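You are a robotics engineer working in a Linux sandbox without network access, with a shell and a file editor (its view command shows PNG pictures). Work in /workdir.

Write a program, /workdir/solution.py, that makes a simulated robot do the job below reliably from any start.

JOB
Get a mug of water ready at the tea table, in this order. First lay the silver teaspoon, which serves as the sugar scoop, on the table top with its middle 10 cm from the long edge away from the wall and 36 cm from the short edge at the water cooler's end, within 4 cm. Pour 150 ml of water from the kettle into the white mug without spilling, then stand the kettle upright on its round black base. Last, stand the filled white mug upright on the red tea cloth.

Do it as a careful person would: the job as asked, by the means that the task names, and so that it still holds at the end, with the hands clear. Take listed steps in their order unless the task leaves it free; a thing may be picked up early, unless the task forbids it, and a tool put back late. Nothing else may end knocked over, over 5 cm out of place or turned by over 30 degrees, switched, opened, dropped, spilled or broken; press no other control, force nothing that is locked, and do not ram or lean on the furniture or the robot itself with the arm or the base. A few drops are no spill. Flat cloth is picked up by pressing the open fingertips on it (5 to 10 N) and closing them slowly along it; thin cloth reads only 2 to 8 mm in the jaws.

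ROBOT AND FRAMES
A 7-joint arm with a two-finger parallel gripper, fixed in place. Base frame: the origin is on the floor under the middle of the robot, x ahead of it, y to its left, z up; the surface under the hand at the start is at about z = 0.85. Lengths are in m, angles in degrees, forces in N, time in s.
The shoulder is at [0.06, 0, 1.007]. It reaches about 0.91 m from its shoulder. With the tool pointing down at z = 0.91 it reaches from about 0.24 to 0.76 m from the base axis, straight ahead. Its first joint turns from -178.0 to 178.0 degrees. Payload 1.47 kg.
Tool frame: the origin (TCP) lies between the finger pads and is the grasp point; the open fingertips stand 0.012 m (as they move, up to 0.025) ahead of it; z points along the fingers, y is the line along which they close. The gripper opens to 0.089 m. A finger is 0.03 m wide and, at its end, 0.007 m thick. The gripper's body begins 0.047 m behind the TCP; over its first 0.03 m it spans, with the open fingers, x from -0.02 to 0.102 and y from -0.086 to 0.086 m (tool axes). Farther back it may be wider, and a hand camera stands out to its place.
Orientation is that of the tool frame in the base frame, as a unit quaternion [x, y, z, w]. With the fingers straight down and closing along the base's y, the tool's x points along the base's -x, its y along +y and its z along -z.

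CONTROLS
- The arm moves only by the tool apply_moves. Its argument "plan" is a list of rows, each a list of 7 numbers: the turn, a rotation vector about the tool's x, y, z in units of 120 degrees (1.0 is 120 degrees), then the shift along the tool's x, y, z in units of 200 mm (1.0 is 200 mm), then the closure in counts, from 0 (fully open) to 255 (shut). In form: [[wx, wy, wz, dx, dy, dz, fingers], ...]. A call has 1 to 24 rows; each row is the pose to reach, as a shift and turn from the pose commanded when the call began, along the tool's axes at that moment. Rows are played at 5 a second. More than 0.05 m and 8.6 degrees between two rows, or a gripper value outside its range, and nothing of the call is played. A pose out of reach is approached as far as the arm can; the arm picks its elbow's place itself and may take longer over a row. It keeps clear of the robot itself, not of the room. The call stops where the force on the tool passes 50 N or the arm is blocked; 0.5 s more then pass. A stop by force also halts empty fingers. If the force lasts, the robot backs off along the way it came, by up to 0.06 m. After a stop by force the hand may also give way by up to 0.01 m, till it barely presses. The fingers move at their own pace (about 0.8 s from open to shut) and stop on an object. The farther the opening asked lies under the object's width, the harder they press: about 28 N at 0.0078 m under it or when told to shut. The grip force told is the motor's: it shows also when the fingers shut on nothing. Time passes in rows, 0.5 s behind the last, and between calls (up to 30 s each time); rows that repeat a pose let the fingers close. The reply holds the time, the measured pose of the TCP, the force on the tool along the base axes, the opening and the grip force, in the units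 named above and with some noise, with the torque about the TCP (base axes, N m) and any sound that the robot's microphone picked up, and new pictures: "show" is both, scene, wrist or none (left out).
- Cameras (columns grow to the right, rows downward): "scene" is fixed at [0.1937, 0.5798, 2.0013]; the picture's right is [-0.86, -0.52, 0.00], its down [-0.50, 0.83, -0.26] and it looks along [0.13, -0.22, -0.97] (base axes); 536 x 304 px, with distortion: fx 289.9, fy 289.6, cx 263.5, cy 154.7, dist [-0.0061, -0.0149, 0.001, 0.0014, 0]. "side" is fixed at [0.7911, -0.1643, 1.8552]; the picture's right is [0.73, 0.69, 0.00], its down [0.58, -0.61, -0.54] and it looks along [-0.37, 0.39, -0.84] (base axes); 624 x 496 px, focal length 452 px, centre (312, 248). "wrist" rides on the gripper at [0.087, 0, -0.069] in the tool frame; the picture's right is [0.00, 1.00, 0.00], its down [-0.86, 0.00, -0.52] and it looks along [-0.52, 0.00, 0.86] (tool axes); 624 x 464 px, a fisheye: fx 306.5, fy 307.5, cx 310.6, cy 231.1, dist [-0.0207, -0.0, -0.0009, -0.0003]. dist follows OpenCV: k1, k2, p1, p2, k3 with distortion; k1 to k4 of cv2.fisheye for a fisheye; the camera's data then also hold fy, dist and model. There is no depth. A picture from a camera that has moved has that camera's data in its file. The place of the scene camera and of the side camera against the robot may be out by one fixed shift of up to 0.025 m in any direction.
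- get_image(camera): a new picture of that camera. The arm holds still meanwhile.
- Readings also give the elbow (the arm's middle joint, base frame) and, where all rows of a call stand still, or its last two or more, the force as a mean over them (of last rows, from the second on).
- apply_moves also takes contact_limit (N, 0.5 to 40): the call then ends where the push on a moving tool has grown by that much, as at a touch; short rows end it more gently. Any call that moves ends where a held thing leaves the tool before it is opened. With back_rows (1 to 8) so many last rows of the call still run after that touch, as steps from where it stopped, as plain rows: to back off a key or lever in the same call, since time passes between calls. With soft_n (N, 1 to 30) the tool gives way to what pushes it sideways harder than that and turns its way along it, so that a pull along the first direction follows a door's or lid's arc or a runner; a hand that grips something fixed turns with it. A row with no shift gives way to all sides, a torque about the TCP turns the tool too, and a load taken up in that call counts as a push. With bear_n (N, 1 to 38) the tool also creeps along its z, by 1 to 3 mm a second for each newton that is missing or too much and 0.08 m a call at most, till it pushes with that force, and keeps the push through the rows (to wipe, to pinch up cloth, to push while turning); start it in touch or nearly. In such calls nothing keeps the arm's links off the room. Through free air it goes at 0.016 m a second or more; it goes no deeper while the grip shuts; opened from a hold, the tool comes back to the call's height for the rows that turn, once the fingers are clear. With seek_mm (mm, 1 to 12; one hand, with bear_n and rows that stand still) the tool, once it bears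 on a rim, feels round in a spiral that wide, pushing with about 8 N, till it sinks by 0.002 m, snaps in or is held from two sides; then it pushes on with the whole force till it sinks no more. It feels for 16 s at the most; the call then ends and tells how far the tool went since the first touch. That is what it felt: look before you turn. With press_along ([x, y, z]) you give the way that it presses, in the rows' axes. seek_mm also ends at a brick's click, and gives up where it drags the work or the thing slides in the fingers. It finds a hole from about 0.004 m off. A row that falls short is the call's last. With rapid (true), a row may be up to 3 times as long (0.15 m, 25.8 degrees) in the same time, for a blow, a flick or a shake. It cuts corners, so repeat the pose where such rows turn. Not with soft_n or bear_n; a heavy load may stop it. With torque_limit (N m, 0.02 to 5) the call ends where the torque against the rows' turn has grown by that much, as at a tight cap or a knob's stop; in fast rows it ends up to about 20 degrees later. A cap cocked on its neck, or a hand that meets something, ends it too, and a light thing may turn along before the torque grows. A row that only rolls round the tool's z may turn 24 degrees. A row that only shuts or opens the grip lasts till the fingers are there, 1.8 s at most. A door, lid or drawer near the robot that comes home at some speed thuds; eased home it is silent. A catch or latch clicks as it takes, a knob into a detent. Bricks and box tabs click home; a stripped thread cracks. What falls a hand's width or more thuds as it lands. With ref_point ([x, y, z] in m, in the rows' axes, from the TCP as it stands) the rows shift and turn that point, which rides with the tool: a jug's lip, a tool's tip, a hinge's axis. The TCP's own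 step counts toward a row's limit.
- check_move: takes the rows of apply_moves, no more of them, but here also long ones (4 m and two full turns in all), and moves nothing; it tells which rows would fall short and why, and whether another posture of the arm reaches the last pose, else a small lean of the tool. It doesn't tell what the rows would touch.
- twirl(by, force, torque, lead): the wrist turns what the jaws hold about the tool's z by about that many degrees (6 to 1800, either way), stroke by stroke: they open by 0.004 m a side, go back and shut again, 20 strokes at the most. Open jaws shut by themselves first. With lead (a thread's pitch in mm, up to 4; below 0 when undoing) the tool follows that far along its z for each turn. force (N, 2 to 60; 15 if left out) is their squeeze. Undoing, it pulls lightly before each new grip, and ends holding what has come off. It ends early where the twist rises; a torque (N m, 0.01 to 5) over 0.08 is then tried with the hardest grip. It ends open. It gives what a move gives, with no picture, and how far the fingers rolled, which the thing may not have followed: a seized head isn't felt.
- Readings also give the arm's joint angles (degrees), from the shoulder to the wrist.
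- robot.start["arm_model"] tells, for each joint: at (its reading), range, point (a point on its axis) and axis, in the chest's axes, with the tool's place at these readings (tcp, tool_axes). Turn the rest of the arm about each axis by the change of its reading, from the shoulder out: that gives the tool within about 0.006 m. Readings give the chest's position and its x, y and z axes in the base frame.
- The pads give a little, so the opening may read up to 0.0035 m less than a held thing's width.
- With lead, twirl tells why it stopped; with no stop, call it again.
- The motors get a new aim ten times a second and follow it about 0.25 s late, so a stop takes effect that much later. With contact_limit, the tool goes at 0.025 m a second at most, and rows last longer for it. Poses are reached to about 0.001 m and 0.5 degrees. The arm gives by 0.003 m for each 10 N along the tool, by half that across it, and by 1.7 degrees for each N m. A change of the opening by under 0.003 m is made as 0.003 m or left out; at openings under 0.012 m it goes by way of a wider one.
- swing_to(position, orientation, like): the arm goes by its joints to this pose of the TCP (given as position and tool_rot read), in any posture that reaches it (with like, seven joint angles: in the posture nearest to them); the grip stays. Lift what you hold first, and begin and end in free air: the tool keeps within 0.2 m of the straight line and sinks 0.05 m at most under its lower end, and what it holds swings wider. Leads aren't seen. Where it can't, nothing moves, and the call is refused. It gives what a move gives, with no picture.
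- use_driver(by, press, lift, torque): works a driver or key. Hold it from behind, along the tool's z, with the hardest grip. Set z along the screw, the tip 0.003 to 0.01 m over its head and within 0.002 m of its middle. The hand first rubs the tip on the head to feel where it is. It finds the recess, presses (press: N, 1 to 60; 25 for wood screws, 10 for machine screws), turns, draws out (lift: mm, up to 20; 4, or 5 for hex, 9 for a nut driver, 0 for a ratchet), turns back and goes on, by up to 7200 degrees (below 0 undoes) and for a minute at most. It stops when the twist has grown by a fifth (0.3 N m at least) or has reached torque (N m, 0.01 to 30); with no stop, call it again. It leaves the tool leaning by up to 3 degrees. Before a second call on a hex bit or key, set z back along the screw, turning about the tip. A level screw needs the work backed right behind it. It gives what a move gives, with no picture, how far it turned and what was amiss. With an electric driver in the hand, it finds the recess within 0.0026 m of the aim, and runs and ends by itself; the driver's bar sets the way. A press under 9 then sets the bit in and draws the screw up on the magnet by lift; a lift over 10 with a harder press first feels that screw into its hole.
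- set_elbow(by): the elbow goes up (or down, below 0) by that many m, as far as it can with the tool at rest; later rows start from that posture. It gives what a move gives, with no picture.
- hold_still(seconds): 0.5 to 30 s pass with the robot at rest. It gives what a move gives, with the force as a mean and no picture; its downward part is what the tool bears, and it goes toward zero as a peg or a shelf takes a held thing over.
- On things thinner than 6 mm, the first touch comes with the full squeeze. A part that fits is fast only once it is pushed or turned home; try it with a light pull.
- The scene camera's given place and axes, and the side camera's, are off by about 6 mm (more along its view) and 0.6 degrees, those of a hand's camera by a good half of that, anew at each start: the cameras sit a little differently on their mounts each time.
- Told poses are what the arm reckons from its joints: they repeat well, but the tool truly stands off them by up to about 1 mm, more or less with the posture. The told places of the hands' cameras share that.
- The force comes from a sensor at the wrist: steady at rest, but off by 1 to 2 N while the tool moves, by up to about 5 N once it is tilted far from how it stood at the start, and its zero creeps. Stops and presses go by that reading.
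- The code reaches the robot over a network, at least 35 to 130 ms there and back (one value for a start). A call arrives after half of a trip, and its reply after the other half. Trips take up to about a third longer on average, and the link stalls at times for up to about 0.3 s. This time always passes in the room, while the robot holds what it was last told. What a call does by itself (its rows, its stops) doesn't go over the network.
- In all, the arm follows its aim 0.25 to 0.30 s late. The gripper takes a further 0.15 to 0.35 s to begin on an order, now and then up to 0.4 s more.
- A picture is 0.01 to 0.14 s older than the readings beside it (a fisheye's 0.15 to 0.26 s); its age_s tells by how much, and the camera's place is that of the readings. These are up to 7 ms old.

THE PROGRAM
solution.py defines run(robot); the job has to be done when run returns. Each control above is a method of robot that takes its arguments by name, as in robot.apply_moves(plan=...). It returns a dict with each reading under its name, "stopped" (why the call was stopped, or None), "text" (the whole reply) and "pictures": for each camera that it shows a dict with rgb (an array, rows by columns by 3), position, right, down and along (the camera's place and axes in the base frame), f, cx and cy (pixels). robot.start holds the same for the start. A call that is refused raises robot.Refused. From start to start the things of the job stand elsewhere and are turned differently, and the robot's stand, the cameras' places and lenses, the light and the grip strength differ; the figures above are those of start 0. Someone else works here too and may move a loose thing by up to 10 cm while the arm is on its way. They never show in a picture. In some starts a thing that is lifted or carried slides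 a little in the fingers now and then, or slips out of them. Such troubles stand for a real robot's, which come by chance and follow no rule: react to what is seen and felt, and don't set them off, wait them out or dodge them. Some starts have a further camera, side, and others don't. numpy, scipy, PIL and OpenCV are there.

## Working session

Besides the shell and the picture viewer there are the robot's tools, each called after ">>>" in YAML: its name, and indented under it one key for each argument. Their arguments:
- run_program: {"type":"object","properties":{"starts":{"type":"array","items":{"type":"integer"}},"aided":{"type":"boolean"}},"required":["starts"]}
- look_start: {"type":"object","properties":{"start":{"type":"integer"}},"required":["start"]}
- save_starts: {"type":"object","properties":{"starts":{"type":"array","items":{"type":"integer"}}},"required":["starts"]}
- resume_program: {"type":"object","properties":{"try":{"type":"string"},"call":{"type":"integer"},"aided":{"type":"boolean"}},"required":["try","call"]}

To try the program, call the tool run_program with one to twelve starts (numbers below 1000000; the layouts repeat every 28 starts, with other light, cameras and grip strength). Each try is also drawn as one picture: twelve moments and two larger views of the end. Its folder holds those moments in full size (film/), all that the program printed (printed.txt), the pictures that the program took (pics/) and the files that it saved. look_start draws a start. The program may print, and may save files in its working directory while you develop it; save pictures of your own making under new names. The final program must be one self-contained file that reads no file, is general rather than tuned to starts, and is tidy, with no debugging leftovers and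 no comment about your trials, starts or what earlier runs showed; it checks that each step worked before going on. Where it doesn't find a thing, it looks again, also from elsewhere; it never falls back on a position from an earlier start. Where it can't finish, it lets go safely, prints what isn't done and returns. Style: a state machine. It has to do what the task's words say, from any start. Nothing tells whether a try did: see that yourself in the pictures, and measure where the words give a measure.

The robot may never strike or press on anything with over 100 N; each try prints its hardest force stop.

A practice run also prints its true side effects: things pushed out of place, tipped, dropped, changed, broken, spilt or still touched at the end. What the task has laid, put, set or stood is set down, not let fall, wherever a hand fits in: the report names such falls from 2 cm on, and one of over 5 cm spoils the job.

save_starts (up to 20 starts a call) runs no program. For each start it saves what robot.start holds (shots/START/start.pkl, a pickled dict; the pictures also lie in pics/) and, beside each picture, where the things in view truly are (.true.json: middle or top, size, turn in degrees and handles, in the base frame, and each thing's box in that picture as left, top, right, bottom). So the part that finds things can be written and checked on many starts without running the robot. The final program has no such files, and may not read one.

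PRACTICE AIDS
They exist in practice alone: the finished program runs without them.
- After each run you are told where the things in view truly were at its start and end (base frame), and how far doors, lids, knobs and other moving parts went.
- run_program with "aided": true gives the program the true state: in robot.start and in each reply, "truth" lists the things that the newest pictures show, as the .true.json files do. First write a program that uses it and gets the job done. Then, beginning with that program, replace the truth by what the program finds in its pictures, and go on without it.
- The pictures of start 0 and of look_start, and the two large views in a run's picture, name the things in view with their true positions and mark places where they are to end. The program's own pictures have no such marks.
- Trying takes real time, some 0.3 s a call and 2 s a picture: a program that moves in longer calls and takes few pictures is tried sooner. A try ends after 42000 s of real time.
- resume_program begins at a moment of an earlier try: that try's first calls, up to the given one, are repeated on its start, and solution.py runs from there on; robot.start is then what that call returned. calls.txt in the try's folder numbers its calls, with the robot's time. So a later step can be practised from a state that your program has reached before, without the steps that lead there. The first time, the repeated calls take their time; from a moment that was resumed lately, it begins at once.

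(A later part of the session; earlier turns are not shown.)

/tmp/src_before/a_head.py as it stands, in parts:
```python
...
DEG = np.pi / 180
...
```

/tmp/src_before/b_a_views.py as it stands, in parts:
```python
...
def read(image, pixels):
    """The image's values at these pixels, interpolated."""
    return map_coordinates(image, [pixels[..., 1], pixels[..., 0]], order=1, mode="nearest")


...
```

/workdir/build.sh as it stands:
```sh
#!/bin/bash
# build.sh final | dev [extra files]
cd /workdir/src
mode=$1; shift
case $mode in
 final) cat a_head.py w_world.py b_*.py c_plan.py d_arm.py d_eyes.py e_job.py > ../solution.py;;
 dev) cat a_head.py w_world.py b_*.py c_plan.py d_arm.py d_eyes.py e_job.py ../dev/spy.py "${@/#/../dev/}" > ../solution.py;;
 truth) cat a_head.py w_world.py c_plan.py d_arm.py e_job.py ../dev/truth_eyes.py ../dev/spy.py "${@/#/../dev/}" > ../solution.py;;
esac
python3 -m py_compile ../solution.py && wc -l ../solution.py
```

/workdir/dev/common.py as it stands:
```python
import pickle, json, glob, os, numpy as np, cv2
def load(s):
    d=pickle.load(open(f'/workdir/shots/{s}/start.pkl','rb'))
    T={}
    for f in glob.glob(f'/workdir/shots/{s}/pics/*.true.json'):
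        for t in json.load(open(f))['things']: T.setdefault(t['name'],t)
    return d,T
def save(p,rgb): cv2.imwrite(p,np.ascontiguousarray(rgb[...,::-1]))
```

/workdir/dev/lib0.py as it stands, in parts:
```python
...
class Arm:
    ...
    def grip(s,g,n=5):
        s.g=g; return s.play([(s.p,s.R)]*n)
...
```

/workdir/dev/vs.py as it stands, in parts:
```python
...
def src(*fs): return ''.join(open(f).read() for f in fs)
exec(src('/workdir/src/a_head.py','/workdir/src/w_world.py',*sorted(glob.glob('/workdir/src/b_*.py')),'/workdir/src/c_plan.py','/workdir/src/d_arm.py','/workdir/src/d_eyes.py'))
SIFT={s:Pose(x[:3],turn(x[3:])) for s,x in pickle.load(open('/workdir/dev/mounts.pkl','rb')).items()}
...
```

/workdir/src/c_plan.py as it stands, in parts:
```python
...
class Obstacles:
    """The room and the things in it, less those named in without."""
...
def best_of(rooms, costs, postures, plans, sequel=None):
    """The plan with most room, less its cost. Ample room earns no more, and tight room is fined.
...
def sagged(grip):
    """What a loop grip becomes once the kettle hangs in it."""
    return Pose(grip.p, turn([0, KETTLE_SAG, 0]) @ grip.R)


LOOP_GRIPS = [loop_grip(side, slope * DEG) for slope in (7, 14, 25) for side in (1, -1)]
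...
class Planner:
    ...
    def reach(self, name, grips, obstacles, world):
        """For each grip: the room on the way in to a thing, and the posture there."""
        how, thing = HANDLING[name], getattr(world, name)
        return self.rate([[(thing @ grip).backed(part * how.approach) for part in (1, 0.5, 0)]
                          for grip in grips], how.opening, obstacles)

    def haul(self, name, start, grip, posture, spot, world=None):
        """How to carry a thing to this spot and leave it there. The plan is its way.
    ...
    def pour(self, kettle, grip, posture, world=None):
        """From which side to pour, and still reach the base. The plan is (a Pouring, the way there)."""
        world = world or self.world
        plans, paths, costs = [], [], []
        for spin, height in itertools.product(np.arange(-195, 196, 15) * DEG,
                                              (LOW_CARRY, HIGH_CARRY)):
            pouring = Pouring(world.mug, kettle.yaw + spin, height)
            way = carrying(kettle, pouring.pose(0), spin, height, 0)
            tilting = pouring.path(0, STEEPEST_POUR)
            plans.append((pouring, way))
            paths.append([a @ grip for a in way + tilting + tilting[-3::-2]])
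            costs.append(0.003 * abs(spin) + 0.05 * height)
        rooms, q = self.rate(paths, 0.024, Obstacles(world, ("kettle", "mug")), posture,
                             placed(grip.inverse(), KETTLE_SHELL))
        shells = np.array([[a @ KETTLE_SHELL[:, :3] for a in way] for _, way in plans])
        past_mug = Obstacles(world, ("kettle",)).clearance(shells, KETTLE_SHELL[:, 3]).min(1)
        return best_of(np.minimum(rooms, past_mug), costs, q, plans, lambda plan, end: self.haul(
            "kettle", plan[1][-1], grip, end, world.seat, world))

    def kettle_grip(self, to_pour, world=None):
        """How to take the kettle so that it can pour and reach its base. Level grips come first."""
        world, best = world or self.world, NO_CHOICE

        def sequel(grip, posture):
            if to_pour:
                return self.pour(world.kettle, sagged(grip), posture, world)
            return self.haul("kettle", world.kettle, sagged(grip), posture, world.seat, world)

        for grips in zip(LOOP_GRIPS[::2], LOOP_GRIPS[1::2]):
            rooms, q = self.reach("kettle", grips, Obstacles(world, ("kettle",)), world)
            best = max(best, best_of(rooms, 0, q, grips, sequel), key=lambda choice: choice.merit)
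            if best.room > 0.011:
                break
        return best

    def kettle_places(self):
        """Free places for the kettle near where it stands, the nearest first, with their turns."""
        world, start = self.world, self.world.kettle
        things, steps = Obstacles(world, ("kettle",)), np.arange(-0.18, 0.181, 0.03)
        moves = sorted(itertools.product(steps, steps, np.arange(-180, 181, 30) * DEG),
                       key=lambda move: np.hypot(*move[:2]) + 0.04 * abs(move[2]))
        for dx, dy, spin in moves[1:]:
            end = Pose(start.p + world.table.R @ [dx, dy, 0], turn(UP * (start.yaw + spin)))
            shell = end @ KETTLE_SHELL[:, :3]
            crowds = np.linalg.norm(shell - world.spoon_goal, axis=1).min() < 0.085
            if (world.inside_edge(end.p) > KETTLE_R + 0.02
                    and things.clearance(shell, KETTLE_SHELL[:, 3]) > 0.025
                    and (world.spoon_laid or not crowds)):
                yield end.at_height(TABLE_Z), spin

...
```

```bash
cd /workdir && python3 - <<'E'
p='src/c_plan.py'; s=open(p).read()
old=s[s.index('    def kettle_grip(self, to_pour'):s.index('    def kettle_places(')]
new='''    def kettle_grip(self, to_pour, world=None):
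        """How to take the kettle so that it can pour and reach its base. Level grips are preferred."""
        world = world or self.world

        def sequel(grip, posture):
            if to_pour:
                return self.pour(world.kettle, sagged(grip), posture, world)
            return self.haul("kettle", world.kettle, sagged(grip), posture, world.seat, world)

        rooms, q = self.reach("kettle", LOOP_GRIPS, Obstacles(world, ("kettle",)), world)
        return best_of(rooms, [0.05 * grip.R[2, 2] ** 2 for grip in LOOP_GRIPS], q, LOOP_GRIPS, sequel)

'''
s=s.replace(old,new)
s=s.replace('''        return best_of(np.minimum(rooms, past_mug), costs, q, plans, lambda plan, end: self.haul(
            "kettle", plan[1][-1], grip, end, world.seat, world))
''','''        costs += 0.016 * np.maximum(np.abs(q - posture)[:, :3].sum(1) - 150 * DEG, 0)
        return best_of(np.minimum(rooms, past_mug), costs, q, plans, lambda plan, end: self.haul(
            "kettle", plan[1][-1], grip, end, world.seat, world))
''').replace("        costs += 0.016 *","        costs = costs + 0.016 *")
open(p,'w').write(s)
E
cd dev; export OMP_NUM_THREADS=1 OPENBLAS_NUM_THREADS=1; (python3 tp.py $(seq 0 13) > /tmp/a.txt 2>&1 & python3 tp.py $(seq 14 27) > /tmp/c.txt 2>&1; wait); cat /tmp/a.txt /tmp/c.txt
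```

```text
0 sp 0.024 [-1. -0.] off 0 spin 0 | ke 0.017 z[-0.99 -0.12] pour 0.017 -90 h0.13 seat 0.017 -75 h0.13 | mug 0.036 180 q7 -14 16s
1 sp 0.024 [-1. -0.] off 0 spin -30 | ke 0.028 z[-0.99 -0.12] pour 0.028 -120 h0.13 seat 0.028 -75 h0.13 | mug 0.029 180 q7 -24 19s
2 sp 0.014 [-1.  -0.2] off 11 spin -45 | ke 0.020 z[-0.91 -0.42] pour 0.020 165 h0.06 seat 0.028 -165 h0.06 | mug 0.033 180 q7 -25 17s
3 sp 0.023 [-1. -0.] off 0 spin 0 | ke 0.030 z[-0.99 -0.12] pour 0.030 -105 h0.13 seat 0.030 -75 h0.13 | mug 0.027 180 q7 -13 10s
4 sp 0.024 [-1. -0.] off 0 spin -30 | ke 0.027 z[-0.99 -0.12] pour 0.027 -105 h0.13 seat 0.027 -75 h0.13 | mug 0.036 180 q7 -19 18s
5 sp 0.024 [-1. -0.] off 0 spin -30 | ke 0.025 z[-0.99 -0.12] pour 0.025 -105 h0.13 seat 0.027 -90 h0.13 | mug 0.036 180 q7 -19 17s
6 sp 0.024 [-1. -0.] off 0 spin -15 | ke 0.027 z[-0.99 -0.12] pour 0.027 -105 h0.13 seat 0.027 -90 h0.13 | mug 0.027 180 q7 -15 12s
7 sp 0.024 [-1. -0.] off 0 spin -15 | ke 0.027 z[-0.99 -0.12] pour 0.027 -105 h0.13 seat 0.027 -75 h0.13 | mug 0.016 -0 q7 161 18s
8 sp 0.013 [-1.  -0.2] off 0 spin -45 | ke 0.022 z[-0.91 -0.42] pour 0.022 165 h0.06 seat 0.025 -150 h0.06 | mug 0.034 180 q7 -24 18s
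9 sp 0.015 [-1.  -0.2] off 11 spin -45 | ke 0.015 z[-0.99 -0.12] pour 0.015 -90 h0.13 seat 0.015 -90 h0.13 | mug 0.036 180 q7 -22 20s
10 sp 0.024 [-1. -0.] off 0 spin -15 | ke 0.020 z[-0.97 -0.24] pour 0.020 -90 h0.13 seat 0.020 -120 h0.13 | mug 0.039 180 q7 -11 12s
11 sp 0.024 [-1. -0.] off 0 spin -15 | ke 0.022 z[-0.99 -0.12] pour 0.022 -90 h0.13 seat 0.022 -90 h0.13 | mug 0.039 180 q7 -10 8s
12 sp 0.024 [-1. -0.] off 0 spin -15 | ke 0.013 z[-0.97 -0.24] pour 0.013 -165 h0.06 seat 0.014 -135 h0.06 | mug 0.036 180 q7 -16 15s
13 sp 0.024 [-1. -0.] off 0 spin 0 SHIFT 0.019 [0. 0. 0.] 60 loop False 4s | ke 0.020 z[ 0.91 -0.42] pour 0.020 -15 h0.13 seat 0.030 -15 h0.13 | mug 0.035 180 q7 -16 7s
14 sp 0.024 [-1. -0.] off 0 spin 0 | ke 0.021 z[-0.99 -0.12] pour 0.021 -90 h0.13 seat 0.021 -75 h0.13 | mug 0.036 180 q7 -13 12s
15 sp 0.018 [-1.  -0.2] off 22 spin 0 | ke 0.021 z[ 0.91 -0.42] pour 0.021 -19 h0.13 seat 0.026 -4 h0.13 | mug 0.039 180 q7 -5 11s
16 sp 0.024 [-1. -0.] off 0 spin 0 | ke 0.017 z[ 0.99 -0.12] pour 0.024 3 h0.13 seat 0.024 33 h0.13 | mug 0.017 180 q7 -18 17s
17 sp 0.024 [-1. -0.] off 0 spin -15 | ke 0.025 z[-0.99 -0.12] pour 0.025 -105 h0.13 seat 0.025 -60 h0.13 | mug 0.029 180 q7 -21 12s
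18 sp 0.015 [-1.  -0.2] off 11 spin -45 | ke 0.010 z[ 0.99 -0.12] pour 0.010 -150 h0.06 seat 0.010 -75 h0.06 | mug 0.033 180 q7 -25 18s
19 sp 0.024 [-1. -0.] off 0 spin 0 | ke 0.021 z[-0.99 -0.12] pour 0.021 -90 h0.13 seat 0.021 -75 h0.13 | mug 0.036 180 q7 -12 11s
20 sp 0.017 [-1.  -0.2] off 11 spin -45 | ke 0.021 z[-0.99 -0.12] pour 0.021 -105 h0.13 seat 0.021 -90 h0.13 | mug 0.030 180 q7 -28 26s
21 sp 0.023 [-1. -0.] off 0 spin -15 | ke 0.026 z[-0.99 -0.12] pour 0.026 -105 h0.13 seat 0.026 -90 h0.13 | mug 0.017 -0 q7 159 15s
22 sp 0.024 [-1. -0.] off 0 spin -30 | ke 0.023 z[-0.99 -0.12] pour 0.023 -105 h0.13 seat 0.028 -90 h0.13 | mug 0.027 180 q7 -17 11s
23 sp 0.024 [-1. -0.] off 0 spin 0 | ke 0.021 z[-0.99 -0.12] pour 0.021 -90 h0.13 seat 0.021 -75 h0.13 | mug 0.036 180 q7 -12 8s
24 sp 0.024 [-1. -0.] off 0 spin -30 | ke 0.028 z[-0.97 -0.24] pour 0.028 -105 h0.13 seat 0.028 -90 h0.13 | mug 0.036 180 q7 -19 11s
25 sp 0.014 [-1.  -0.2] off 0 spin -45 | ke 0.022 z[-0.99 -0.12] pour 0.022 -105 h0.13 seat 0.022 -90 h0.13 | mug 0.030 180 q7 -27 19s
26 SHIFT 0.012 [-0.    0.12  0.  ] -39 loop True 14s sp 0.024 [-1. -0.] off 0 spin -45 | ke 0.023 z[ 0.97 -0.24] pour 0.023 -24 h0.13 seat 0.026 -24 h0.13 | mug 0.039 180 q7 -6 26s
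27 sp 0.024 [-1. -0.] off 0 spin 0 | ke 0.016 z[-0.99 -0.12] pour 0.016 -75 h0.13 seat 0.016 -75 h0.13 | mug 0.039 180 q7 -7 10s
```

```bash
cd /workdir && ./build.sh dev diag.py && (python3 -m pyflakes solution.py 2>/dev/null || echo no pyflakes) | head; cd dev;  export OMP_NUM_THREADS=1 OPENBLAS_NUM_THREADS=1; (timeout 400 python3 fk.py 1 21 18 15 26 12 24 10 > /tmp/a.txt 2>&1 &  timeout 400 python3 fk.py 1 22 18 15 26 12 24 10 > /tmp/b.txt 2>&1; wait); cat /tmp/a.txt /tmp/b.txt | cut -c1-250
```

```text
2006 ../solution.py
no pyflakes
18 2118 ok  148ml least 10 survey n 124 t 241 cpu 36  ['swing', 'moved mug in take_mug'] {'POUR: there is no room to pour': 1, 'TAKE_MUG: the mug is not where it was': 1}
15 2115 ok  162ml least 11 take_kettle n 77 t 154 cpu 21  ['spoon slipped', 'moved mug in survey'] {'LAY_SPOON: the spoon has left the fingers': 1}
26 2126 ok  148ml least 7 make_room n 125 t 240 cpu 24 room ['swing', 'moved spoon in survey'] 
12 2112 ok  154ml least 5 seat_kettle n 104 t 202 cpu 22  ['spoon slipped', 'moved mug in survey', 'swing'] {'LAY_SPOON: the spoon has left the fingers': 1}
24 2124 ok  156ml least 14 take_kettle n 104 t 198 cpu 23  ['swing', 'moved spoon in survey'] 
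10 2110 FAIL 177ml least -8 take_kettle n 113 t 218 cpu 21  ['swing', 'moved mug in take_kettle'] {'POUR: the mug is not where it was': 1}
18 2218 ok  154ml least 9 lay_spoon n 105 t 204 cpu 29  ['spoon slipped', 'moved mug in take_spoon', 'swing'] {'LAY_SPOON: the spoon has left the fingers': 1}
15 2215 ok  160ml least 18 lay_spoon n 83 t 161 cpu 17  ['moved mug in survey'] 
26 2226 ok  160ml least 24 lay_spoon n 129 t 250 cpu 31 room ['swing', 'moved spoon in pour'] 
12 2212 ok  144ml least 10 pour n 81 t 157 cpu 22  ['swing'] 
24 2224 ok  153ml least 14 take_kettle n 86 t 163 cpu 15  ['swing'] 
10 2210 ok  150ml least 26 lay_spoon n 88 t 164 cpu 14  ['swing', 'moved mug in survey'] 
```

>>> run_program:
  starts: [124,114,125,138,136,127,128,130,119,121,133,132]
  aided: true

```text
start 124: the program ran to its end; ended at 342 s after 172 calls; force stops 0; side effects: none; picture: runs/019_start124/film.png
truly, at the start (base frame, m): teaspoon middle [0.474, 0.226, 0.951], turned -135.0 degrees; tea table top top [0.498, 0.357, 0.85], turned -45.0 degrees; kettle middle [0.434, 0.498, 0.948], turned -135.0 degrees; mug middle [0.461, 0.214, 0.897], turned -135.0 degrees; kettle base middle [0.353, 0.719, 0.861], turned -143.0 degrees; tea cloth middle [0.646, 0.078, 0.851], its own corners [[0.502, 0.089, 0.851], [0.656, -0.063, 0.851], [0.784, 0.064, 0.851], [0.63, 0.216, 0.851]], 100% lying open
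truly, at the end (base frame, m): teaspoon middle [0.34, 0.342, 0.857], turned -150.0 degrees; tea table top top [0.498, 0.357, 0.85], turned -45.0 degrees; kettle middle [0.327, 0.712, 0.964], turned -163.0 degrees; mug middle [0.64, 0.067, 0.898], turned -135.0 degrees; kettle base middle [0.353, 0.719, 0.861], turned -144.0 degrees; tea cloth middle [0.646, 0.078, 0.851], its own corners [[0.502, 0.089, 0.851], [0.656, -0.063, 0.851], [0.784, 0.064, 0.851], [0.63, 0.216, 0.851]], 100% lying open; kettle lid middle [0.354, 0.72, 1.065], turned to -0.0 degrees (shut 0.0, open 82.0)
truly, parts that move: kettle lid turns from 0 (shut) to 82 (open) degrees: -0 at the start, -0 to -0 on the way, -0 at the end; kettle switch turns from 0 (shut) to 14 (open) degrees: -0 at the start, -0 to -0 on the way, 0 at the end
>> take_mug call 87 t 178.8
   sight close mug q0.72 shift 2 err -2,-3/0
   gauge 117 meter 150
>> survey call 90 t 184.5
   found spoon 1,0/0 mug -1,-2/0 kettle -0,-4/-2 base 0,1/0 cloth ? others 3 
>> take_kettle call 96 t 193.4
   sight lift q0.75 shift 1 err 1,-3/-1
   sight lift q0.57 shift 1 err 2,-2/-0
   in hand [ 1. -6. -1.] err lip [-1.  2.  2.] foot [-2. -3.  1.]
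   in hand [ 1. -6. -1.] err lip [-0.  1.  2.] foot [-1. -2.  2.]
   weight 11.95 slope 25
>> pour call 109 t 222.1
   pour plan room 0.011 yaw -162 h 0.13
   in hand [ 1. -7. -3.] err lip [-1.  4.  1.] foot [-1. -7.  1.]
   sight above mug q0.72 shift 2 err -0,0/0
   in hand [ 2.  0. -1.] err lip [-1.  2. -0.] foot [-1. -1. -0.]
   sight above mug q0.78 shift 2 err -1,0/0
   in hand [-1.  0. -1.] err lip [-1.  1. -1.] foot [ 0. -9. -1.]
   m t241.50 tilt 72.29 true 72.0 load 11.070 gone 0 pend -133
   m t243.80 tilt 76.32 true 75.8 load 11.110 gone 1 pend -23
   m t244.90 tilt 76.32 true 75.8 load 11.090 gone 1 pend -25
   m t246.80 tilt 77.85 true 77.4 load 11.060 gone 6 pend 12
   m t247.90 tilt 77.85 true 77.4 load 10.970 gone 20 pend 28
   m t249.00 tilt 77.85 true 77.4 load 10.970 gone 17 pend 18
   m t250.10 tilt 77.85 true 77.4 load 10.970 gone 12 pend 11
   m t251.20 tilt 77.85 true 77.4 load 10.960 gone 11 pend 8
   m t253.10 tilt 79.05 true 78.6 load 11.060 gone 19 pend 31
   m t254.20 tilt 79.05 true 78.6 load 11.040 gone 19 pend 20
   m t255.30 tilt 79.05 true 78.6 load 11.020 gone 16 pend 13
   m t256.40 tilt 79.05 true 78.6 load 11.000 gone 16 pend 11
   m t257.50 tilt 79.05 true 78.6 load 11.000 gone 13 pend 8
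   m t259.40 tilt 80.18 true 79.1 load 10.950 gone 21 pend 31
   m t260.50 tilt 80.18 true 79.1 load 10.900 gone 27 pend 26
   poured 150 onset 77.0
   in hand [ 2.  0. -1.] err lip [-1.  3.  2.] foot [-2.  0.  1.]
>> seat_kettle call 140 t 268.7
   sight above base q0.88 shift 1 err 1,1/0
   in hand [ 2. -0. -1.] err lip [0. 0. 3.] foot [-2. -2.  2.]
   touch kettle True z 2.6
   seated [ 0.  1. 16.] tilt 0
>> survey call 148 t 288.6
   found spoon -0,0/0 mug -1,-2/0 kettle 2,-1/-1 base 0,1/0 cloth ? others 3 
>> take_mug call 155 t 300.0
   sight close mug q0.69 shift 2 err -2,-3/0
   sight between mug q0.45 shift 0 err -2,-4/0
>> set_mug call 161 t 313.3
   touch mug True z 0.9
>> survey call 166 t 333.4
   found spoon 2,1/1 mug -1,-1/5 kettle 2,-1/-1 base 0,1/0 cloth ? others 3 
Done, with about 150 ml of water in the mug.
calls 172 sim 341.7 cpu 54 wall 10182

start 114: the program ran to its end; ended at 331 s after 157 calls; force stops 0; side effects: none; picture: runs/019_start114/film.png
truly, at the start (base frame, m): teaspoon middle [0.434, 0.135, 0.951], turned -135.0 degrees; tea table top top [0.463, 0.322, 0.85], turned -45.0 degrees; kettle middle [0.393, 0.407, 0.948], turned -135.0 degrees; mug middle [0.421, 0.122, 0.897], turned -135.0 degrees; kettle base middle [0.116, 0.481, 0.861], turned -157.0 degrees; tea cloth middle [0.611, 0.042, 0.851], its own corners [[0.467, 0.054, 0.851], [0.621, -0.098, 0.851], [0.749, 0.028, 0.851], [0.595, 0.181, 0.851]], 100% lying open; kettle lid middle [0.413, 0.426, 1.049], turned to -0.0 degrees (shut 0.0, open 82.0); kettle switch middle [0.307, 0.458, 0.872], turned to -0.0 degrees (shut 0.0, open 14.0)
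truly, at the end (base frame, m): teaspoon middle [0.293, 0.3, 0.857], turned -179.0 degrees; tea table top top [0.463, 0.322, 0.85], turned -45.0 degrees; kettle middle [0.093, 0.496, 0.964], turned 155.0 degrees; mug middle [0.603, 0.031, 0.898], turned -135.0 degrees; kettle base middle [0.116, 0.481, 0.861], turned -157.0 degrees; tea cloth middle [0.611, 0.042, 0.851], its own corners [[0.467, 0.054, 0.851], [0.621, -0.098, 0.851], [0.749, 0.028, 0.851], [0.595, 0.181, 0.851]], 100% lying open; kettle lid middle [0.118, 0.483, 1.065], turned to -0.0 degrees (shut 0.0, open 82.0); kettle switch middle [0.112, 0.593, 0.888], turned to 0.0 degrees (shut 0.0, open 14.0)
truly, parts that move: kettle lid turns from 0 (shut) to 82 (open) degrees: -0 at the start, -0 to -0 on the way, -0 at the end; kettle switch turns from 0 (shut) to 14 (open) degrees: -0 at the start, -0 to -0 on the way, 0 at the end
: the arm would meet the robot's body; short by 0.019 m and 3.0 degrees)
SEAT_KETTLE: a move was cut short (the tool is off its way)
>> recover call 69 t 146.4
   [text] 70 out of reach, approached as far as the arm can: row 3 (row 3: the arm would meet the robot's body; short by 0.012 m and 0.0 degrees)
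RECOVER: a move was cut short (the tool is off its way)
>> recover call 70 t 148.2
   [text] 71 out of reach, approached as far as the arm can: row 2 (row 2: the arm would meet the robot's body; short by 0.012 m and 0.0 degrees)
RECOVER: a move was cut short (the tool is off its way)
>> recover call 71 t 149.9
   in hand [  8. -11.  -9.] err lip [1. 0. 2.] foot [ 1. -1.  2.]
   touch kettle True z 2.6
>> survey call 77 t 164.8
   swing off [ 1. -0. -0.  1. -2. -0.  2.]
   swing off [ 0.  0.  0. -0.  0.  0. -0.]
   swing off [-4. -0.  2.  0.  1. -0. -1.]
   found spoon 1,3/-0 mug 0,2/-5 kettle 1,2/0 base 2,3/0 cloth ? others 3 
>> take_kettle call 88 t 186.4
   swing off [-5. -0.  4.  0.  1. -0. -1.]
   sight lift q0.74 shift 1 err 0,1/-1
   sight lift q0.42 shift 1 err -0,0/-1
   in hand [ -1. -12.  -1.] err lip [1. 0. 3.] foot [-2. -7.  2.]
   in hand [ -1. -13.   0.] err lip [-0.  0.  3.] foot [-1. -5.  2.]
   weight 12.03 slope 7
>> seat_kettle call 104 t 223.3
   in hand [ -2. -13.   0.] err lip [0. 1. 3.] foot [-1. -5.  2.]
   touch kettle True z 2.3
   [text] 111 out of reach, approached as far as the arm can: row 4 (row 4: the arm would meet the robot's body; short by 0.008 m and 0.0 degrees)
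SEAT_KETTLE: a move was cut short (the tool is off its way)
>> recover call 111 t 239.6
>> survey call 111 t 239.6
   swing off [-4.  0.  3.  0.  1. -1. -1.]
   swing off [-1. -0.  1.  0.  0.  0. -0.]
   found spoon 2,2/-0 mug -0,2/5 kettle 0,-1/-1 base 2,2/0 cloth ? others 3 MISSING {'kettle'}
   found spoon 6,3/-1 mug 1,2/5 kettle 10,-2/-15 base 2,2/0 cloth ? others 3 
>> take_mug call 127 t 267.7
   sight close mug q0.78 shift 1 err -1,2/5
   gauge 140 meter 150
   sight between mug q0.45 shift 1 err -1,1/5
>> set_mug call 134 t 283.0
   touch mug True z 1.7
>> survey call 139 t 302.2
   found spoon 2,2/-1 mug 1,1/-5 kettle 10,-2/-15 base 2,2/0 cloth ? others 3 MISSING {'kettle'}
   found spoon 2,2/-1 mug 2,1/0 kettle 10,-2/-15 base 2,2/0 cloth ? others 3 MISSING {'kettle', 'base'}
   found spoon 2,2/-0 mug 1,1/-5 kettle 10,-2/-15 base 1,2/0 cloth ? others 3 MISSING {'kettle'}
Done, with about 140 ml of water in the mug.
calls 157 sim 330.5 cpu 49 wall 8251

start 125: the program ran to its end; ended at 313 s after 142 calls; force stops 0; side effects: none; picture: runs/019_start125/film.png
truly, at the start (base frame, m): teaspoon middle [0.429, 0.201, 0.951], turned -135.0 degrees; tea table top top [0.463, 0.322, 0.85], turned -45.0 degrees; kettle middle [0.403, 0.518, 0.948], turned 45.0 degrees; mug middle [0.416, 0.188, 0.897], turned -135.0 degrees; kettle base middle [0.255, 0.652, 0.861], turned 34.0 degrees; tea cloth middle [0.611, 0.042, 0.851], its own corners [[0.467, 0.054, 0.851], [0.621, -0.099, 0.851], [0.749, 0.028, 0.851], [0.595, 0.181, 0.851]], 100% lying open; kettle lid middle [0.383, 0.498, 1.049], turned to -0.0 degrees (shut 0.0, open 82.0)
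truly, at the end (base frame, m): teaspoon middle [0.304, 0.304, 0.857], turned -136.0 degrees; tea table top top [0.463, 0.322, 0.85], turned -45.0 degrees; kettle middle [0.276, 0.634, 0.964], turned -48.0 degrees; mug middle [0.603, 0.029, 0.898], turned -135.0 degrees; kettle base middle [0.255, 0.652, 0.861], turned 33.0 degrees; tea cloth middle [0.611, 0.042, 0.851], its own corners [[0.467, 0.054, 0.851], [0.621, -0.099, 0.851], [0.749, 0.028, 0.851], [0.595, 0.181, 0.851]], 100% lying open; kettle lid middle [0.258, 0.655, 1.065], turned to -0.0 degrees (shut 0.0, open 82.0); kettle switch middle [0.22, 0.551, 0.888], turned to 0.0 degrees (shut 0.0, open 14.0)
truly, parts that move: kettle lid turns from 0 (shut) to 82 (open) degrees: -0 at the start, -0 to -0 on the way, -0 at the end; kettle switch turns from 0 (shut) to 14 (open) degrees: -0 at the start, -0 to -0 on the way, 0 at the end
ke_room call 44 t 94.8
   sight close kettle q0.39 shift 1 err -1,-3/-0
   sight between kettle q0.48 shift 7 err 3,1/-1
>> survey call 55 t 133.2
   found spoon 1,-0/-1 mug -0,-2/0 kettle -0,-3/-0 base 1,2/-0 cloth ? others 3 
>> take_kettle call 62 t 144.5
   swing off [ 0.  0. -0. -0. -0.  0.  0.]
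   sight lift q0.77 shift 2 err 2,-2/1
   sight lift q0.50 shift 1 err 1,-2/1
   in hand [-2. -6.  2.] err lip [-0. -2.  1.] foot [-0. -1.  1.]
   in hand [-3. -8.  3.] err lip [-1. -3.  1.] foot [-1. -1.  1.]
   weight 13.32 slope 25
>> pour call 77 t 176.8
   pour plan room 0.017 yaw -29 h 0.13
   in hand [-4. -8.  5.] err lip [ 1. -3.  1.] foot [-0. -1.  1.]
   sight above mug q0.88 shift 1 err 1,-1/0
   in hand [-4. -0.  4.] err lip [ 1. -0. -0.] foot [-0.  1. -1.]
   in hand [-1.  1.  4.] err lip [ 0. -1. -1.] foot [ 1. 12. -1.]
   m t199.70 tilt 67.26 true 67.1 load 13.550 gone 0 pend -164
   m t202.80 tilt 75.21 true 75.3 load 13.520 gone 11 pend 35
   m t203.80 tilt 75.21 true 75.3 load 13.410 gone 26 pend 38
   m t204.90 tilt 75.21 true 75.3 load 13.330 gone 35 pend 31
   m t205.90 tilt 75.21 true 75.3 load 13.260 gone 43 pend 27
   m t207.00 tilt 75.21 true 75.3 load 13.230 gone 47 pend 22
   m t209.40 tilt 78.31 true 78.5 load 12.960 gone 83 pend 72
   m t210.50 tilt 78.31 true 78.5 load 12.810 gone 100 pend 53
   m t211.50 tilt 78.31 true 78.5 load 12.690 gone 112 pend 41
   m t212.60 tilt 78.31 true 78.6 load 12.600 gone 120 pend 33
   m t213.60 tilt 78.31 true 78.6 load 12.510 gone 127 pend 28
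   m t216.50 tilt 78.99 true 79.1 load 12.220 gone 141 pend 33
   poured 150 onset 73.1
   in hand [-2. -0.  1.] err lip [ 1. -1.  0.] foot [ 1. -0.  0.]
>> seat_kettle call 104 t 224.6
   sight above base q1.00 shift 2 err 2,-0/-0
   in hand [-1. -4.  3.] err lip [ 0. -3.  2.] foot [-2.  6.  1.]
   touch kettle True z 0.7
   seated [ 3.  3. 16.] tilt 0
>> survey call 113 t 249.8
   swing off [-6.  0.  6. -0.  1. -1. -1.]
   swing off [-2. -0.  1.  0.  1. -0. -0.]
   swing off [-2. -0.  1.  0.  0. -0. -0.]
   found spoon 5,4/0 mug -0,-2/0 kettle -1,1/1 base 1,2/-0 cloth ? others 3 
>> take_mug call 124 t 269.1
   sight close mug q0.72 shift 1 err -1,-2/0
   gauge 151 meter 150
   sight between mug q0.67 shift 0 err -0,-2/0
>> set_mug call 131 t 283.2
   touch mug True z 1.1
>> survey call 136 t 303.9
   found spoon 5,3/-0 mug 2,-2/0 kettle -1,0/1 base 1,2/-0 cloth ? others 3 
Done, with about 151 ml of water in the mug.
calls 142 sim 312.4 cpu 54 wall 8304

start 138: the program ran to its end; ended at 279 s after 135 calls; force stops 0; side effects: none; picture: runs/019_start138/film.png
truly, at the start (base frame, m): teaspoon middle [0.413, 0.288, 0.951], turned -135.0 degrees; tea table top top [0.463, 0.393, 0.85], turned -45.0 degrees; kettle middle [0.29, 0.448, 0.948], turned -54.0 degrees; mug middle [0.4, 0.275, 0.897], turned -135.0 degrees; kettle base middle [0.218, 0.701, 0.861], turned -45.0 degrees; tea cloth middle [0.611, 0.113, 0.851], its own corners [[0.467, 0.124, 0.851], [0.621, -0.028, 0.851], [0.749, 0.099, 0.851], [0.595, 0.251, 0.851]], 100% lying open; kettle lid middle [0.274, 0.471, 1.049], turned to -0.0 degrees (shut 0.0, open 82.0); kettle switch middle [0.226, 0.372, 0.872], turned to -0.0 degrees (shut 0.0, open 14.0)
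truly, at the end (base frame, m): teaspoon middle [0.306, 0.375, 0.857], turned -136.0 degrees; tea table top top [0.463, 0.393, 0.85], turned -45.0 degrees; kettle middle [0.232, 0.676, 0.964], turned -69.0 degrees; mug middle [0.605, 0.099, 0.898], turned -135.0 degrees; kettle base middle [0.218, 0.701, 0.861], turned -45.0 degrees; tea cloth middle [0.611, 0.113, 0.851], its own corners [[0.467, 0.124, 0.851], [0.621, -0.028, 0.851], [0.749, 0.099, 0.851], [0.595, 0.251, 0.851]], 100% lying open; kettle lid middle [0.222, 0.703, 1.065], turned to -0.0 degrees (shut 0.0, open 82.0); kettle switch middle [0.151, 0.619, 0.888], turned to 0.0 degrees (shut 0.0, open 14.0)
truly, parts that move: kettle lid turns from 0 (shut) to 82 (open) degrees: -0 at the start, -0 to -0 on the way, -0 at the end; kettle switch turns from 0 (shut) to 14 (open) degrees: -0 at the start, -0 to -0 on the way, 0 at the end
 call 38 t 79.8
   sight close spoon q0.87 shift 2 err 0,0/0
   sight between spoon q0.90 shift 2 err -0,-2/-0
>> lay_spoon call 45 t 97.1
   touch spoon True z -0.8
>> survey call 50 t 108.5
   swing off [-1. -0.  1.  0.  0. -0. -0.]
   found spoon 3,1/-0 mug 0,-1/0 kettle 1,1/0 base 3,-0/0 cloth ? others 3 
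>> take_kettle call 59 t 124.8
   swing off [-2.  0.  2.  0.  0.  0. -0.]
   sight lift q0.70 shift 3 err -0,-2/2
   sight lift q0.68 shift 1 err -1,-2/1
   in hand [ -0. -12.   0.] err lip [ 0. -5.  1.] foot [-1.  1.  1.]
   in hand [  0. -13.   0.] err lip [ 1. -6.  3.] foot [-3.  2.  1.]
   weight 13.79 slope 7
>> pour call 75 t 159.8
   pour plan room 0.014 yaw -112 h 0.13
   in hand [ -1. -15.  -0.] err lip [ 1. -5.  2.] foot [-0. -2.  1.]
   sight above mug q0.69 shift 1 err 1,-0/0
   in hand [ 0. -2. -0.] err lip [ 1. -4.  3.] foot [-2.  7.  2.]
   sight above mug q0.68 shift 1 err -1,-1/0
   in hand [ 1.  0. -3.] err lip [0. 0. 2.] foot [-1. 10.  1.]
   m t179.90 tilt 63.91 true 63.7 load 12.470 gone 0 pend -220
   m t182.90 tilt 73.49 true 73.6 load 12.520 gone 8 pend 27
   m t184.00 tilt 73.49 true 73.6 load 12.410 gone 22 pend 35
   m t185.10 tilt 73.49 true 73.6 load 12.340 gone 30 pend 29
   m t186.10 tilt 73.49 true 73.6 load 12.270 gone 38 pend 25
   m t187.20 tilt 73.49 true 73.6 load 12.210 gone 44 pend 22
   m t189.40 tilt 76.61 true 76.9 load 11.800 gone 79 pend 75
   m t190.50 tilt 76.61 true 76.9 load 11.630 gone 98 pend 55
   m t191.60 tilt 76.61 true 76.9 load 11.500 gone 110 pend 42
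   m t192.60 tilt 76.61 true 76.9 load 11.420 gone 118 pend 34
   m t193.70 tilt 76.61 true 76.9 load 11.360 gone 125 pend 27
   m t195.60 tilt 77.50 true 77.4 load 11.160 gone 139 pend 38
   poured 150 onset 71.7
   in hand [ 1. -5. -2.] err lip [ 2. -5.  6.] foot [-4.  6.  4.]
>> seat_kettle call 102 t 203.3
   sight above base q0.98 shift 1 err 4,1/0
   in hand [ 1. -9. -3.] err lip [ 1. -6.  3.] foot [-1.  4.  2.]
   touch kettle True z 2.2
   seated [ 4.  1. 16.] tilt 0
>> survey call 110 t 223.8
   found spoon 3,0/-0 mug 1,-1/5 kettle 0,2/1 base 3,-0/0 cloth ? others 3 
>> take_mug call 117 t 234.9
   sight close mug q0.77 shift 1 err 0,-1/5
   gauge 154 meter 150
   sight between mug q0.62 shift 1 err 0,-3/5
>> set_mug call 124 t 249.1
   touch mug True z 1.5
>> survey call 129 t 270.5
   found spoon 3,1/-1 mug 2,-2/0 kettle -0,2/1 base 3,-0/0 cloth ? others 3 
Done, with about 154 ml of water in the mug.
calls 135 sim 279.0 cpu 39 wall 8100

start 136: the program ran to its end; ended at 207 s after 105 calls; force stops 0; side effects: none; picture: runs/019_start136/film.png
truly, at the start (base frame, m): teaspoon middle [0.521, 0.222, 0.951], turned -135.0 degrees; tea table top top [0.498, 0.357, 0.85], turned -45.0 degrees; kettle middle [0.48, 0.494, 0.948], turned -135.0 degrees; mug middle [0.508, 0.209, 0.897], turned -135.0 degrees; kettle base middle [0.218, 0.58, 0.861], turned -177.0 degrees; tea cloth middle [0.646, 0.078, 0.851], its own corners [[0.502, 0.089, 0.851], [0.656, -0.063, 0.851], [0.784, 0.064, 0.851], [0.63, 0.216, 0.851]], 100% lying open
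truly, at the end (base frame, m): teaspoon middle [0.341, 0.34, 0.857], turned -166.0 degrees; tea table top top [0.498, 0.357, 0.85], turned -45.0 degrees; kettle middle [0.205, 0.556, 0.964], turned -120.0 degrees; mug middle [0.639, 0.064, 0.898], turned -135.0 degrees; kettle base middle [0.218, 0.58, 0.861], turned -177.0 degrees; tea cloth middle [0.646, 0.078, 0.851], its own corners [[0.502, 0.089, 0.851], [0.656, -0.063, 0.851], [0.784, 0.064, 0.851], [0.63, 0.216, 0.851]], 100% lying open; kettle lid middle [0.22, 0.58, 1.065], turned to -0.0 degrees (shut 0.0, open 82.0); kettle switch middle [0.11, 0.584, 0.888], turned to 0.0 degrees (shut 0.0, open 14.0)
truly, parts that move: kettle lid turns from 0 (shut) to 82 (open) degrees: -0 at the start, -0 to -0 on the way, -0 at the end; kettle switch turns from 0 (shut) to 14 (open) degrees: -0 at the start, -0 to -0 on the way, 0 at the end
ht close spoon q0.79 shift 2 err 1,1/-0
   sight between spoon q0.88 shift 2 err 0,-1/-0
>> lay_spoon call 16 t 33.2
   touch spoon True z -1.3
>> survey call 21 t 45.1
   found spoon 3,1/0 mug 1,-0/0 kettle 3,2/-0 base 3,-0/0 cloth ? others 3 
>> take_kettle call 28 t 56.5
   swing off [ 0.  0. -0. -0.  0.  0. -0.]
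   sight lift q0.80 shift 3 err 3,-1/-2
   sight lift q0.70 shift 2 err 2,0/-0
   in hand [ 1. -5. -2.] err lip [-0.  5.  3.] foot [-3. -0.  2.]
   in hand [ 2. -6. -2.] err lip [-1.  4.  3.] foot [-4.  3.  2.]
   weight 12.40 slope 14
>> pour call 43 t 92.0
   pour plan room 0.029 yaw -107 h 0.13
   in hand [ 2. -6. -3.] err lip [-0.  6.  5.] foot [-4. -0.  3.]
   sight above mug q0.70 shift 0 err 1,-1/0
   in hand [ 0.  0. -2.] err lip [-2.  3.  2.] foot [-2. -6.  2.]
   in hand [-0.  0. -2.] err lip [-1.  3.  2.] foot [-1. -7.  2.]
   m t110.40 tilt 70.26 true 70.9 load 12.120 gone 0 pend -154
   m t113.00 tilt 77.48 true 76.9 load 12.180 gone 8 pend 27
   m t114.10 tilt 77.48 true 76.9 load 12.100 gone 16 pend 28
   m t115.10 tilt 77.48 true 76.9 load 12.120 gone 10 pend 13
   m t116.20 tilt 77.48 true 76.9 load 12.080 gone 13 pend 13
   m t117.30 tilt 77.48 true 76.9 load 12.060 gone 16 pend 12
   m t119.50 tilt 80.93 true 80.8 load 11.760 gone 49 pend 76
   m t120.60 tilt 80.93 true 80.8 load 11.610 gone 66 pend 55
   m t121.60 tilt 80.93 true 80.8 load 11.460 gone 80 pend 43
   m t122.70 tilt 80.93 true 80.8 load 11.410 gone 87 pend 33
   m t123.70 tilt 80.93 true 80.8 load 11.360 gone 92 pend 27
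   m t125.80 tilt 83.06 true 82.9 load 11.120 gone 118 pend 59
   m t126.80 tilt 83.06 true 82.9 load 11.020 gone 130 pend 45
   m t127.90 tilt 83.06 true 82.9 load 10.940 gone 139 pend 34
   poured 150 onset 75.7
   in hand [ 0.  0. -1.] err lip [-1.  6.  4.] foot [-3. -1.  3.]
>> seat_kettle call 72 t 136.4
   sight above base q1.00 shift 1 err 3,0/0
   in hand [-0.  0.  1.] err lip [-1.  2.  2.] foot [-2. -3.  2.]
   touch kettle True z 2.8
   seated [ 1. -0. 16.] tilt 0
>> survey call 80 t 153.2
   found spoon 3,2/1 mug 1,-0/0 kettle 3,2/-1 base 3,-0/0 cloth ? others 3 
>> take_mug call 87 t 165.5
   sight close mug q0.72 shift 1 err 1,-1/0
   gauge 145 meter 150
   sight between mug q0.40 shift 0 err 1,-1/0
>> set_mug call 94 t 179.7
   touch mug True z 0.8
>> survey call 99 t 198.7
   found spoon 2,-2/-4 mug 1,-1/0 kettle 3,2/-1 base 3,-0/0 cloth ? others 3 
Done, with about 145 ml of water in the mug.
calls 105 sim 207.1 cpu 31 wall 7412

start 127: the program ran to its end; ended at 224 s after 108 calls; force stops 0; side effects: none; picture: runs/019_start127/film.png
truly, at the start (base frame, m): teaspoon middle [0.41, 0.291, 0.951], turned -135.0 degrees; tea table top top [0.463, 0.393, 0.85], turned -45.0 degrees; kettle middle [0.302, 0.504, 0.948], turned 41.0 degrees; mug middle [0.397, 0.278, 0.897], turned -135.0 degrees; kettle base middle [0.137, 0.614, 0.861], turned -42.0 degrees; tea cloth middle [0.611, 0.113, 0.851], its own corners [[0.467, 0.124, 0.851], [0.621, -0.028, 0.851], [0.749, 0.099, 0.851], [0.595, 0.251, 0.851]], 100% lying open; kettle lid middle [0.28, 0.486, 1.049], turned to -0.0 degrees (shut 0.0, open 82.0)
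truly, at the end (base frame, m): teaspoon middle [0.304, 0.364, 0.857], turned -136.0 degrees; tea table top top [0.463, 0.393, 0.85], turned -45.0 degrees; kettle middle [0.16, 0.592, 0.964], turned -45.0 degrees; mug middle [0.602, 0.1, 0.898], turned -135.0 degrees; kettle base middle [0.137, 0.614, 0.861], turned -42.0 degrees; tea cloth middle [0.611, 0.113, 0.851], its own corners [[0.467, 0.124, 0.851], [0.621, -0.028, 0.851], [0.749, 0.099, 0.851], [0.595, 0.251, 0.851]], 100% lying open; kettle lid middle [0.141, 0.612, 1.065], turned to -0.0 degrees (shut 0.0, open 82.0); kettle switch middle [0.109, 0.506, 0.888], turned to 0.0 degrees (shut 0.0, open 14.0)
truly, parts that move: kettle lid turns from 0 (shut) to 82 (open) degrees: -0 at the start, -0 to -0 on the way, -0 at the end; kettle switch turns from 0 (shut) to 14 (open) degrees: -0 at the start, -0 to -0 on the way, 0 at the end
ouch spoon True z -1.1
>> survey call 21 t 45.6
   found spoon 2,1/-0 mug -0,-0/0 kettle -1,-1/-0 base 2,1/0 cloth ? others 3 
>> take_kettle call 28 t 57.2
   swing off [ 0. -0. -0.  0.  0. -0.  0.]
   sight lift q0.80 shift 1 err -1,-1/1
   sight lift q0.41 shift 2 err -2,-1/-0
   in hand [-2. -3.  3.] err lip [-0. -2.  3.] foot [-2.  0.  2.]
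   in hand [-3. -4.  4.] err lip [-0. -2.  2.] foot [-1. -1.  2.]
   weight 13.20 slope 25
>> pour call 43 t 86.9
   pour plan room 0.020 yaw -18 h 0.13
   in hand [-15.  -6.   6.] err lip [-2. -7.  2.] foot [ -3. -35.   4.]
   sight above mug q0.94 shift 1 err 0,-1/0
   in hand [-7.  0.  8.] err lip [ 0. -0.  2.] foot [-1.  3.  1.]
   sight above mug q0.95 shift 1 err -0,-1/0
   in hand [-7.  1.  7.] err lip [-0.  1.  1.] foot [-1.  3.  1.]
   m t112.30 tilt 68.00 true 68.1 load 15.450 gone 0 pend -153
   m t114.90 tilt 75.16 true 75.3 load 15.130 gone 17 pend 49
   m t116.00 tilt 75.16 true 75.3 load 15.040 gone 22 pend 34
   m t117.10 tilt 75.16 true 75.3 load 14.950 gone 32 pend 30
   m t118.10 tilt 75.16 true 75.3 load 14.900 gone 37 pend 25
   m t119.20 tilt 75.16 true 75.3 load 14.910 gone 38 pend 19
   m t121.60 tilt 78.65 true 78.0 load 14.690 gone 76 pend 79
   m t122.70 tilt 78.65 true 78.0 load 14.560 gone 93 pend 56
   m t123.80 tilt 78.65 true 78.0 load 14.450 gone 101 pend 40
   m t124.90 tilt 78.65 true 78.0 load 14.350 gone 110 pend 32
   m t126.00 tilt 78.65 true 78.0 load 14.270 gone 118 pend 27
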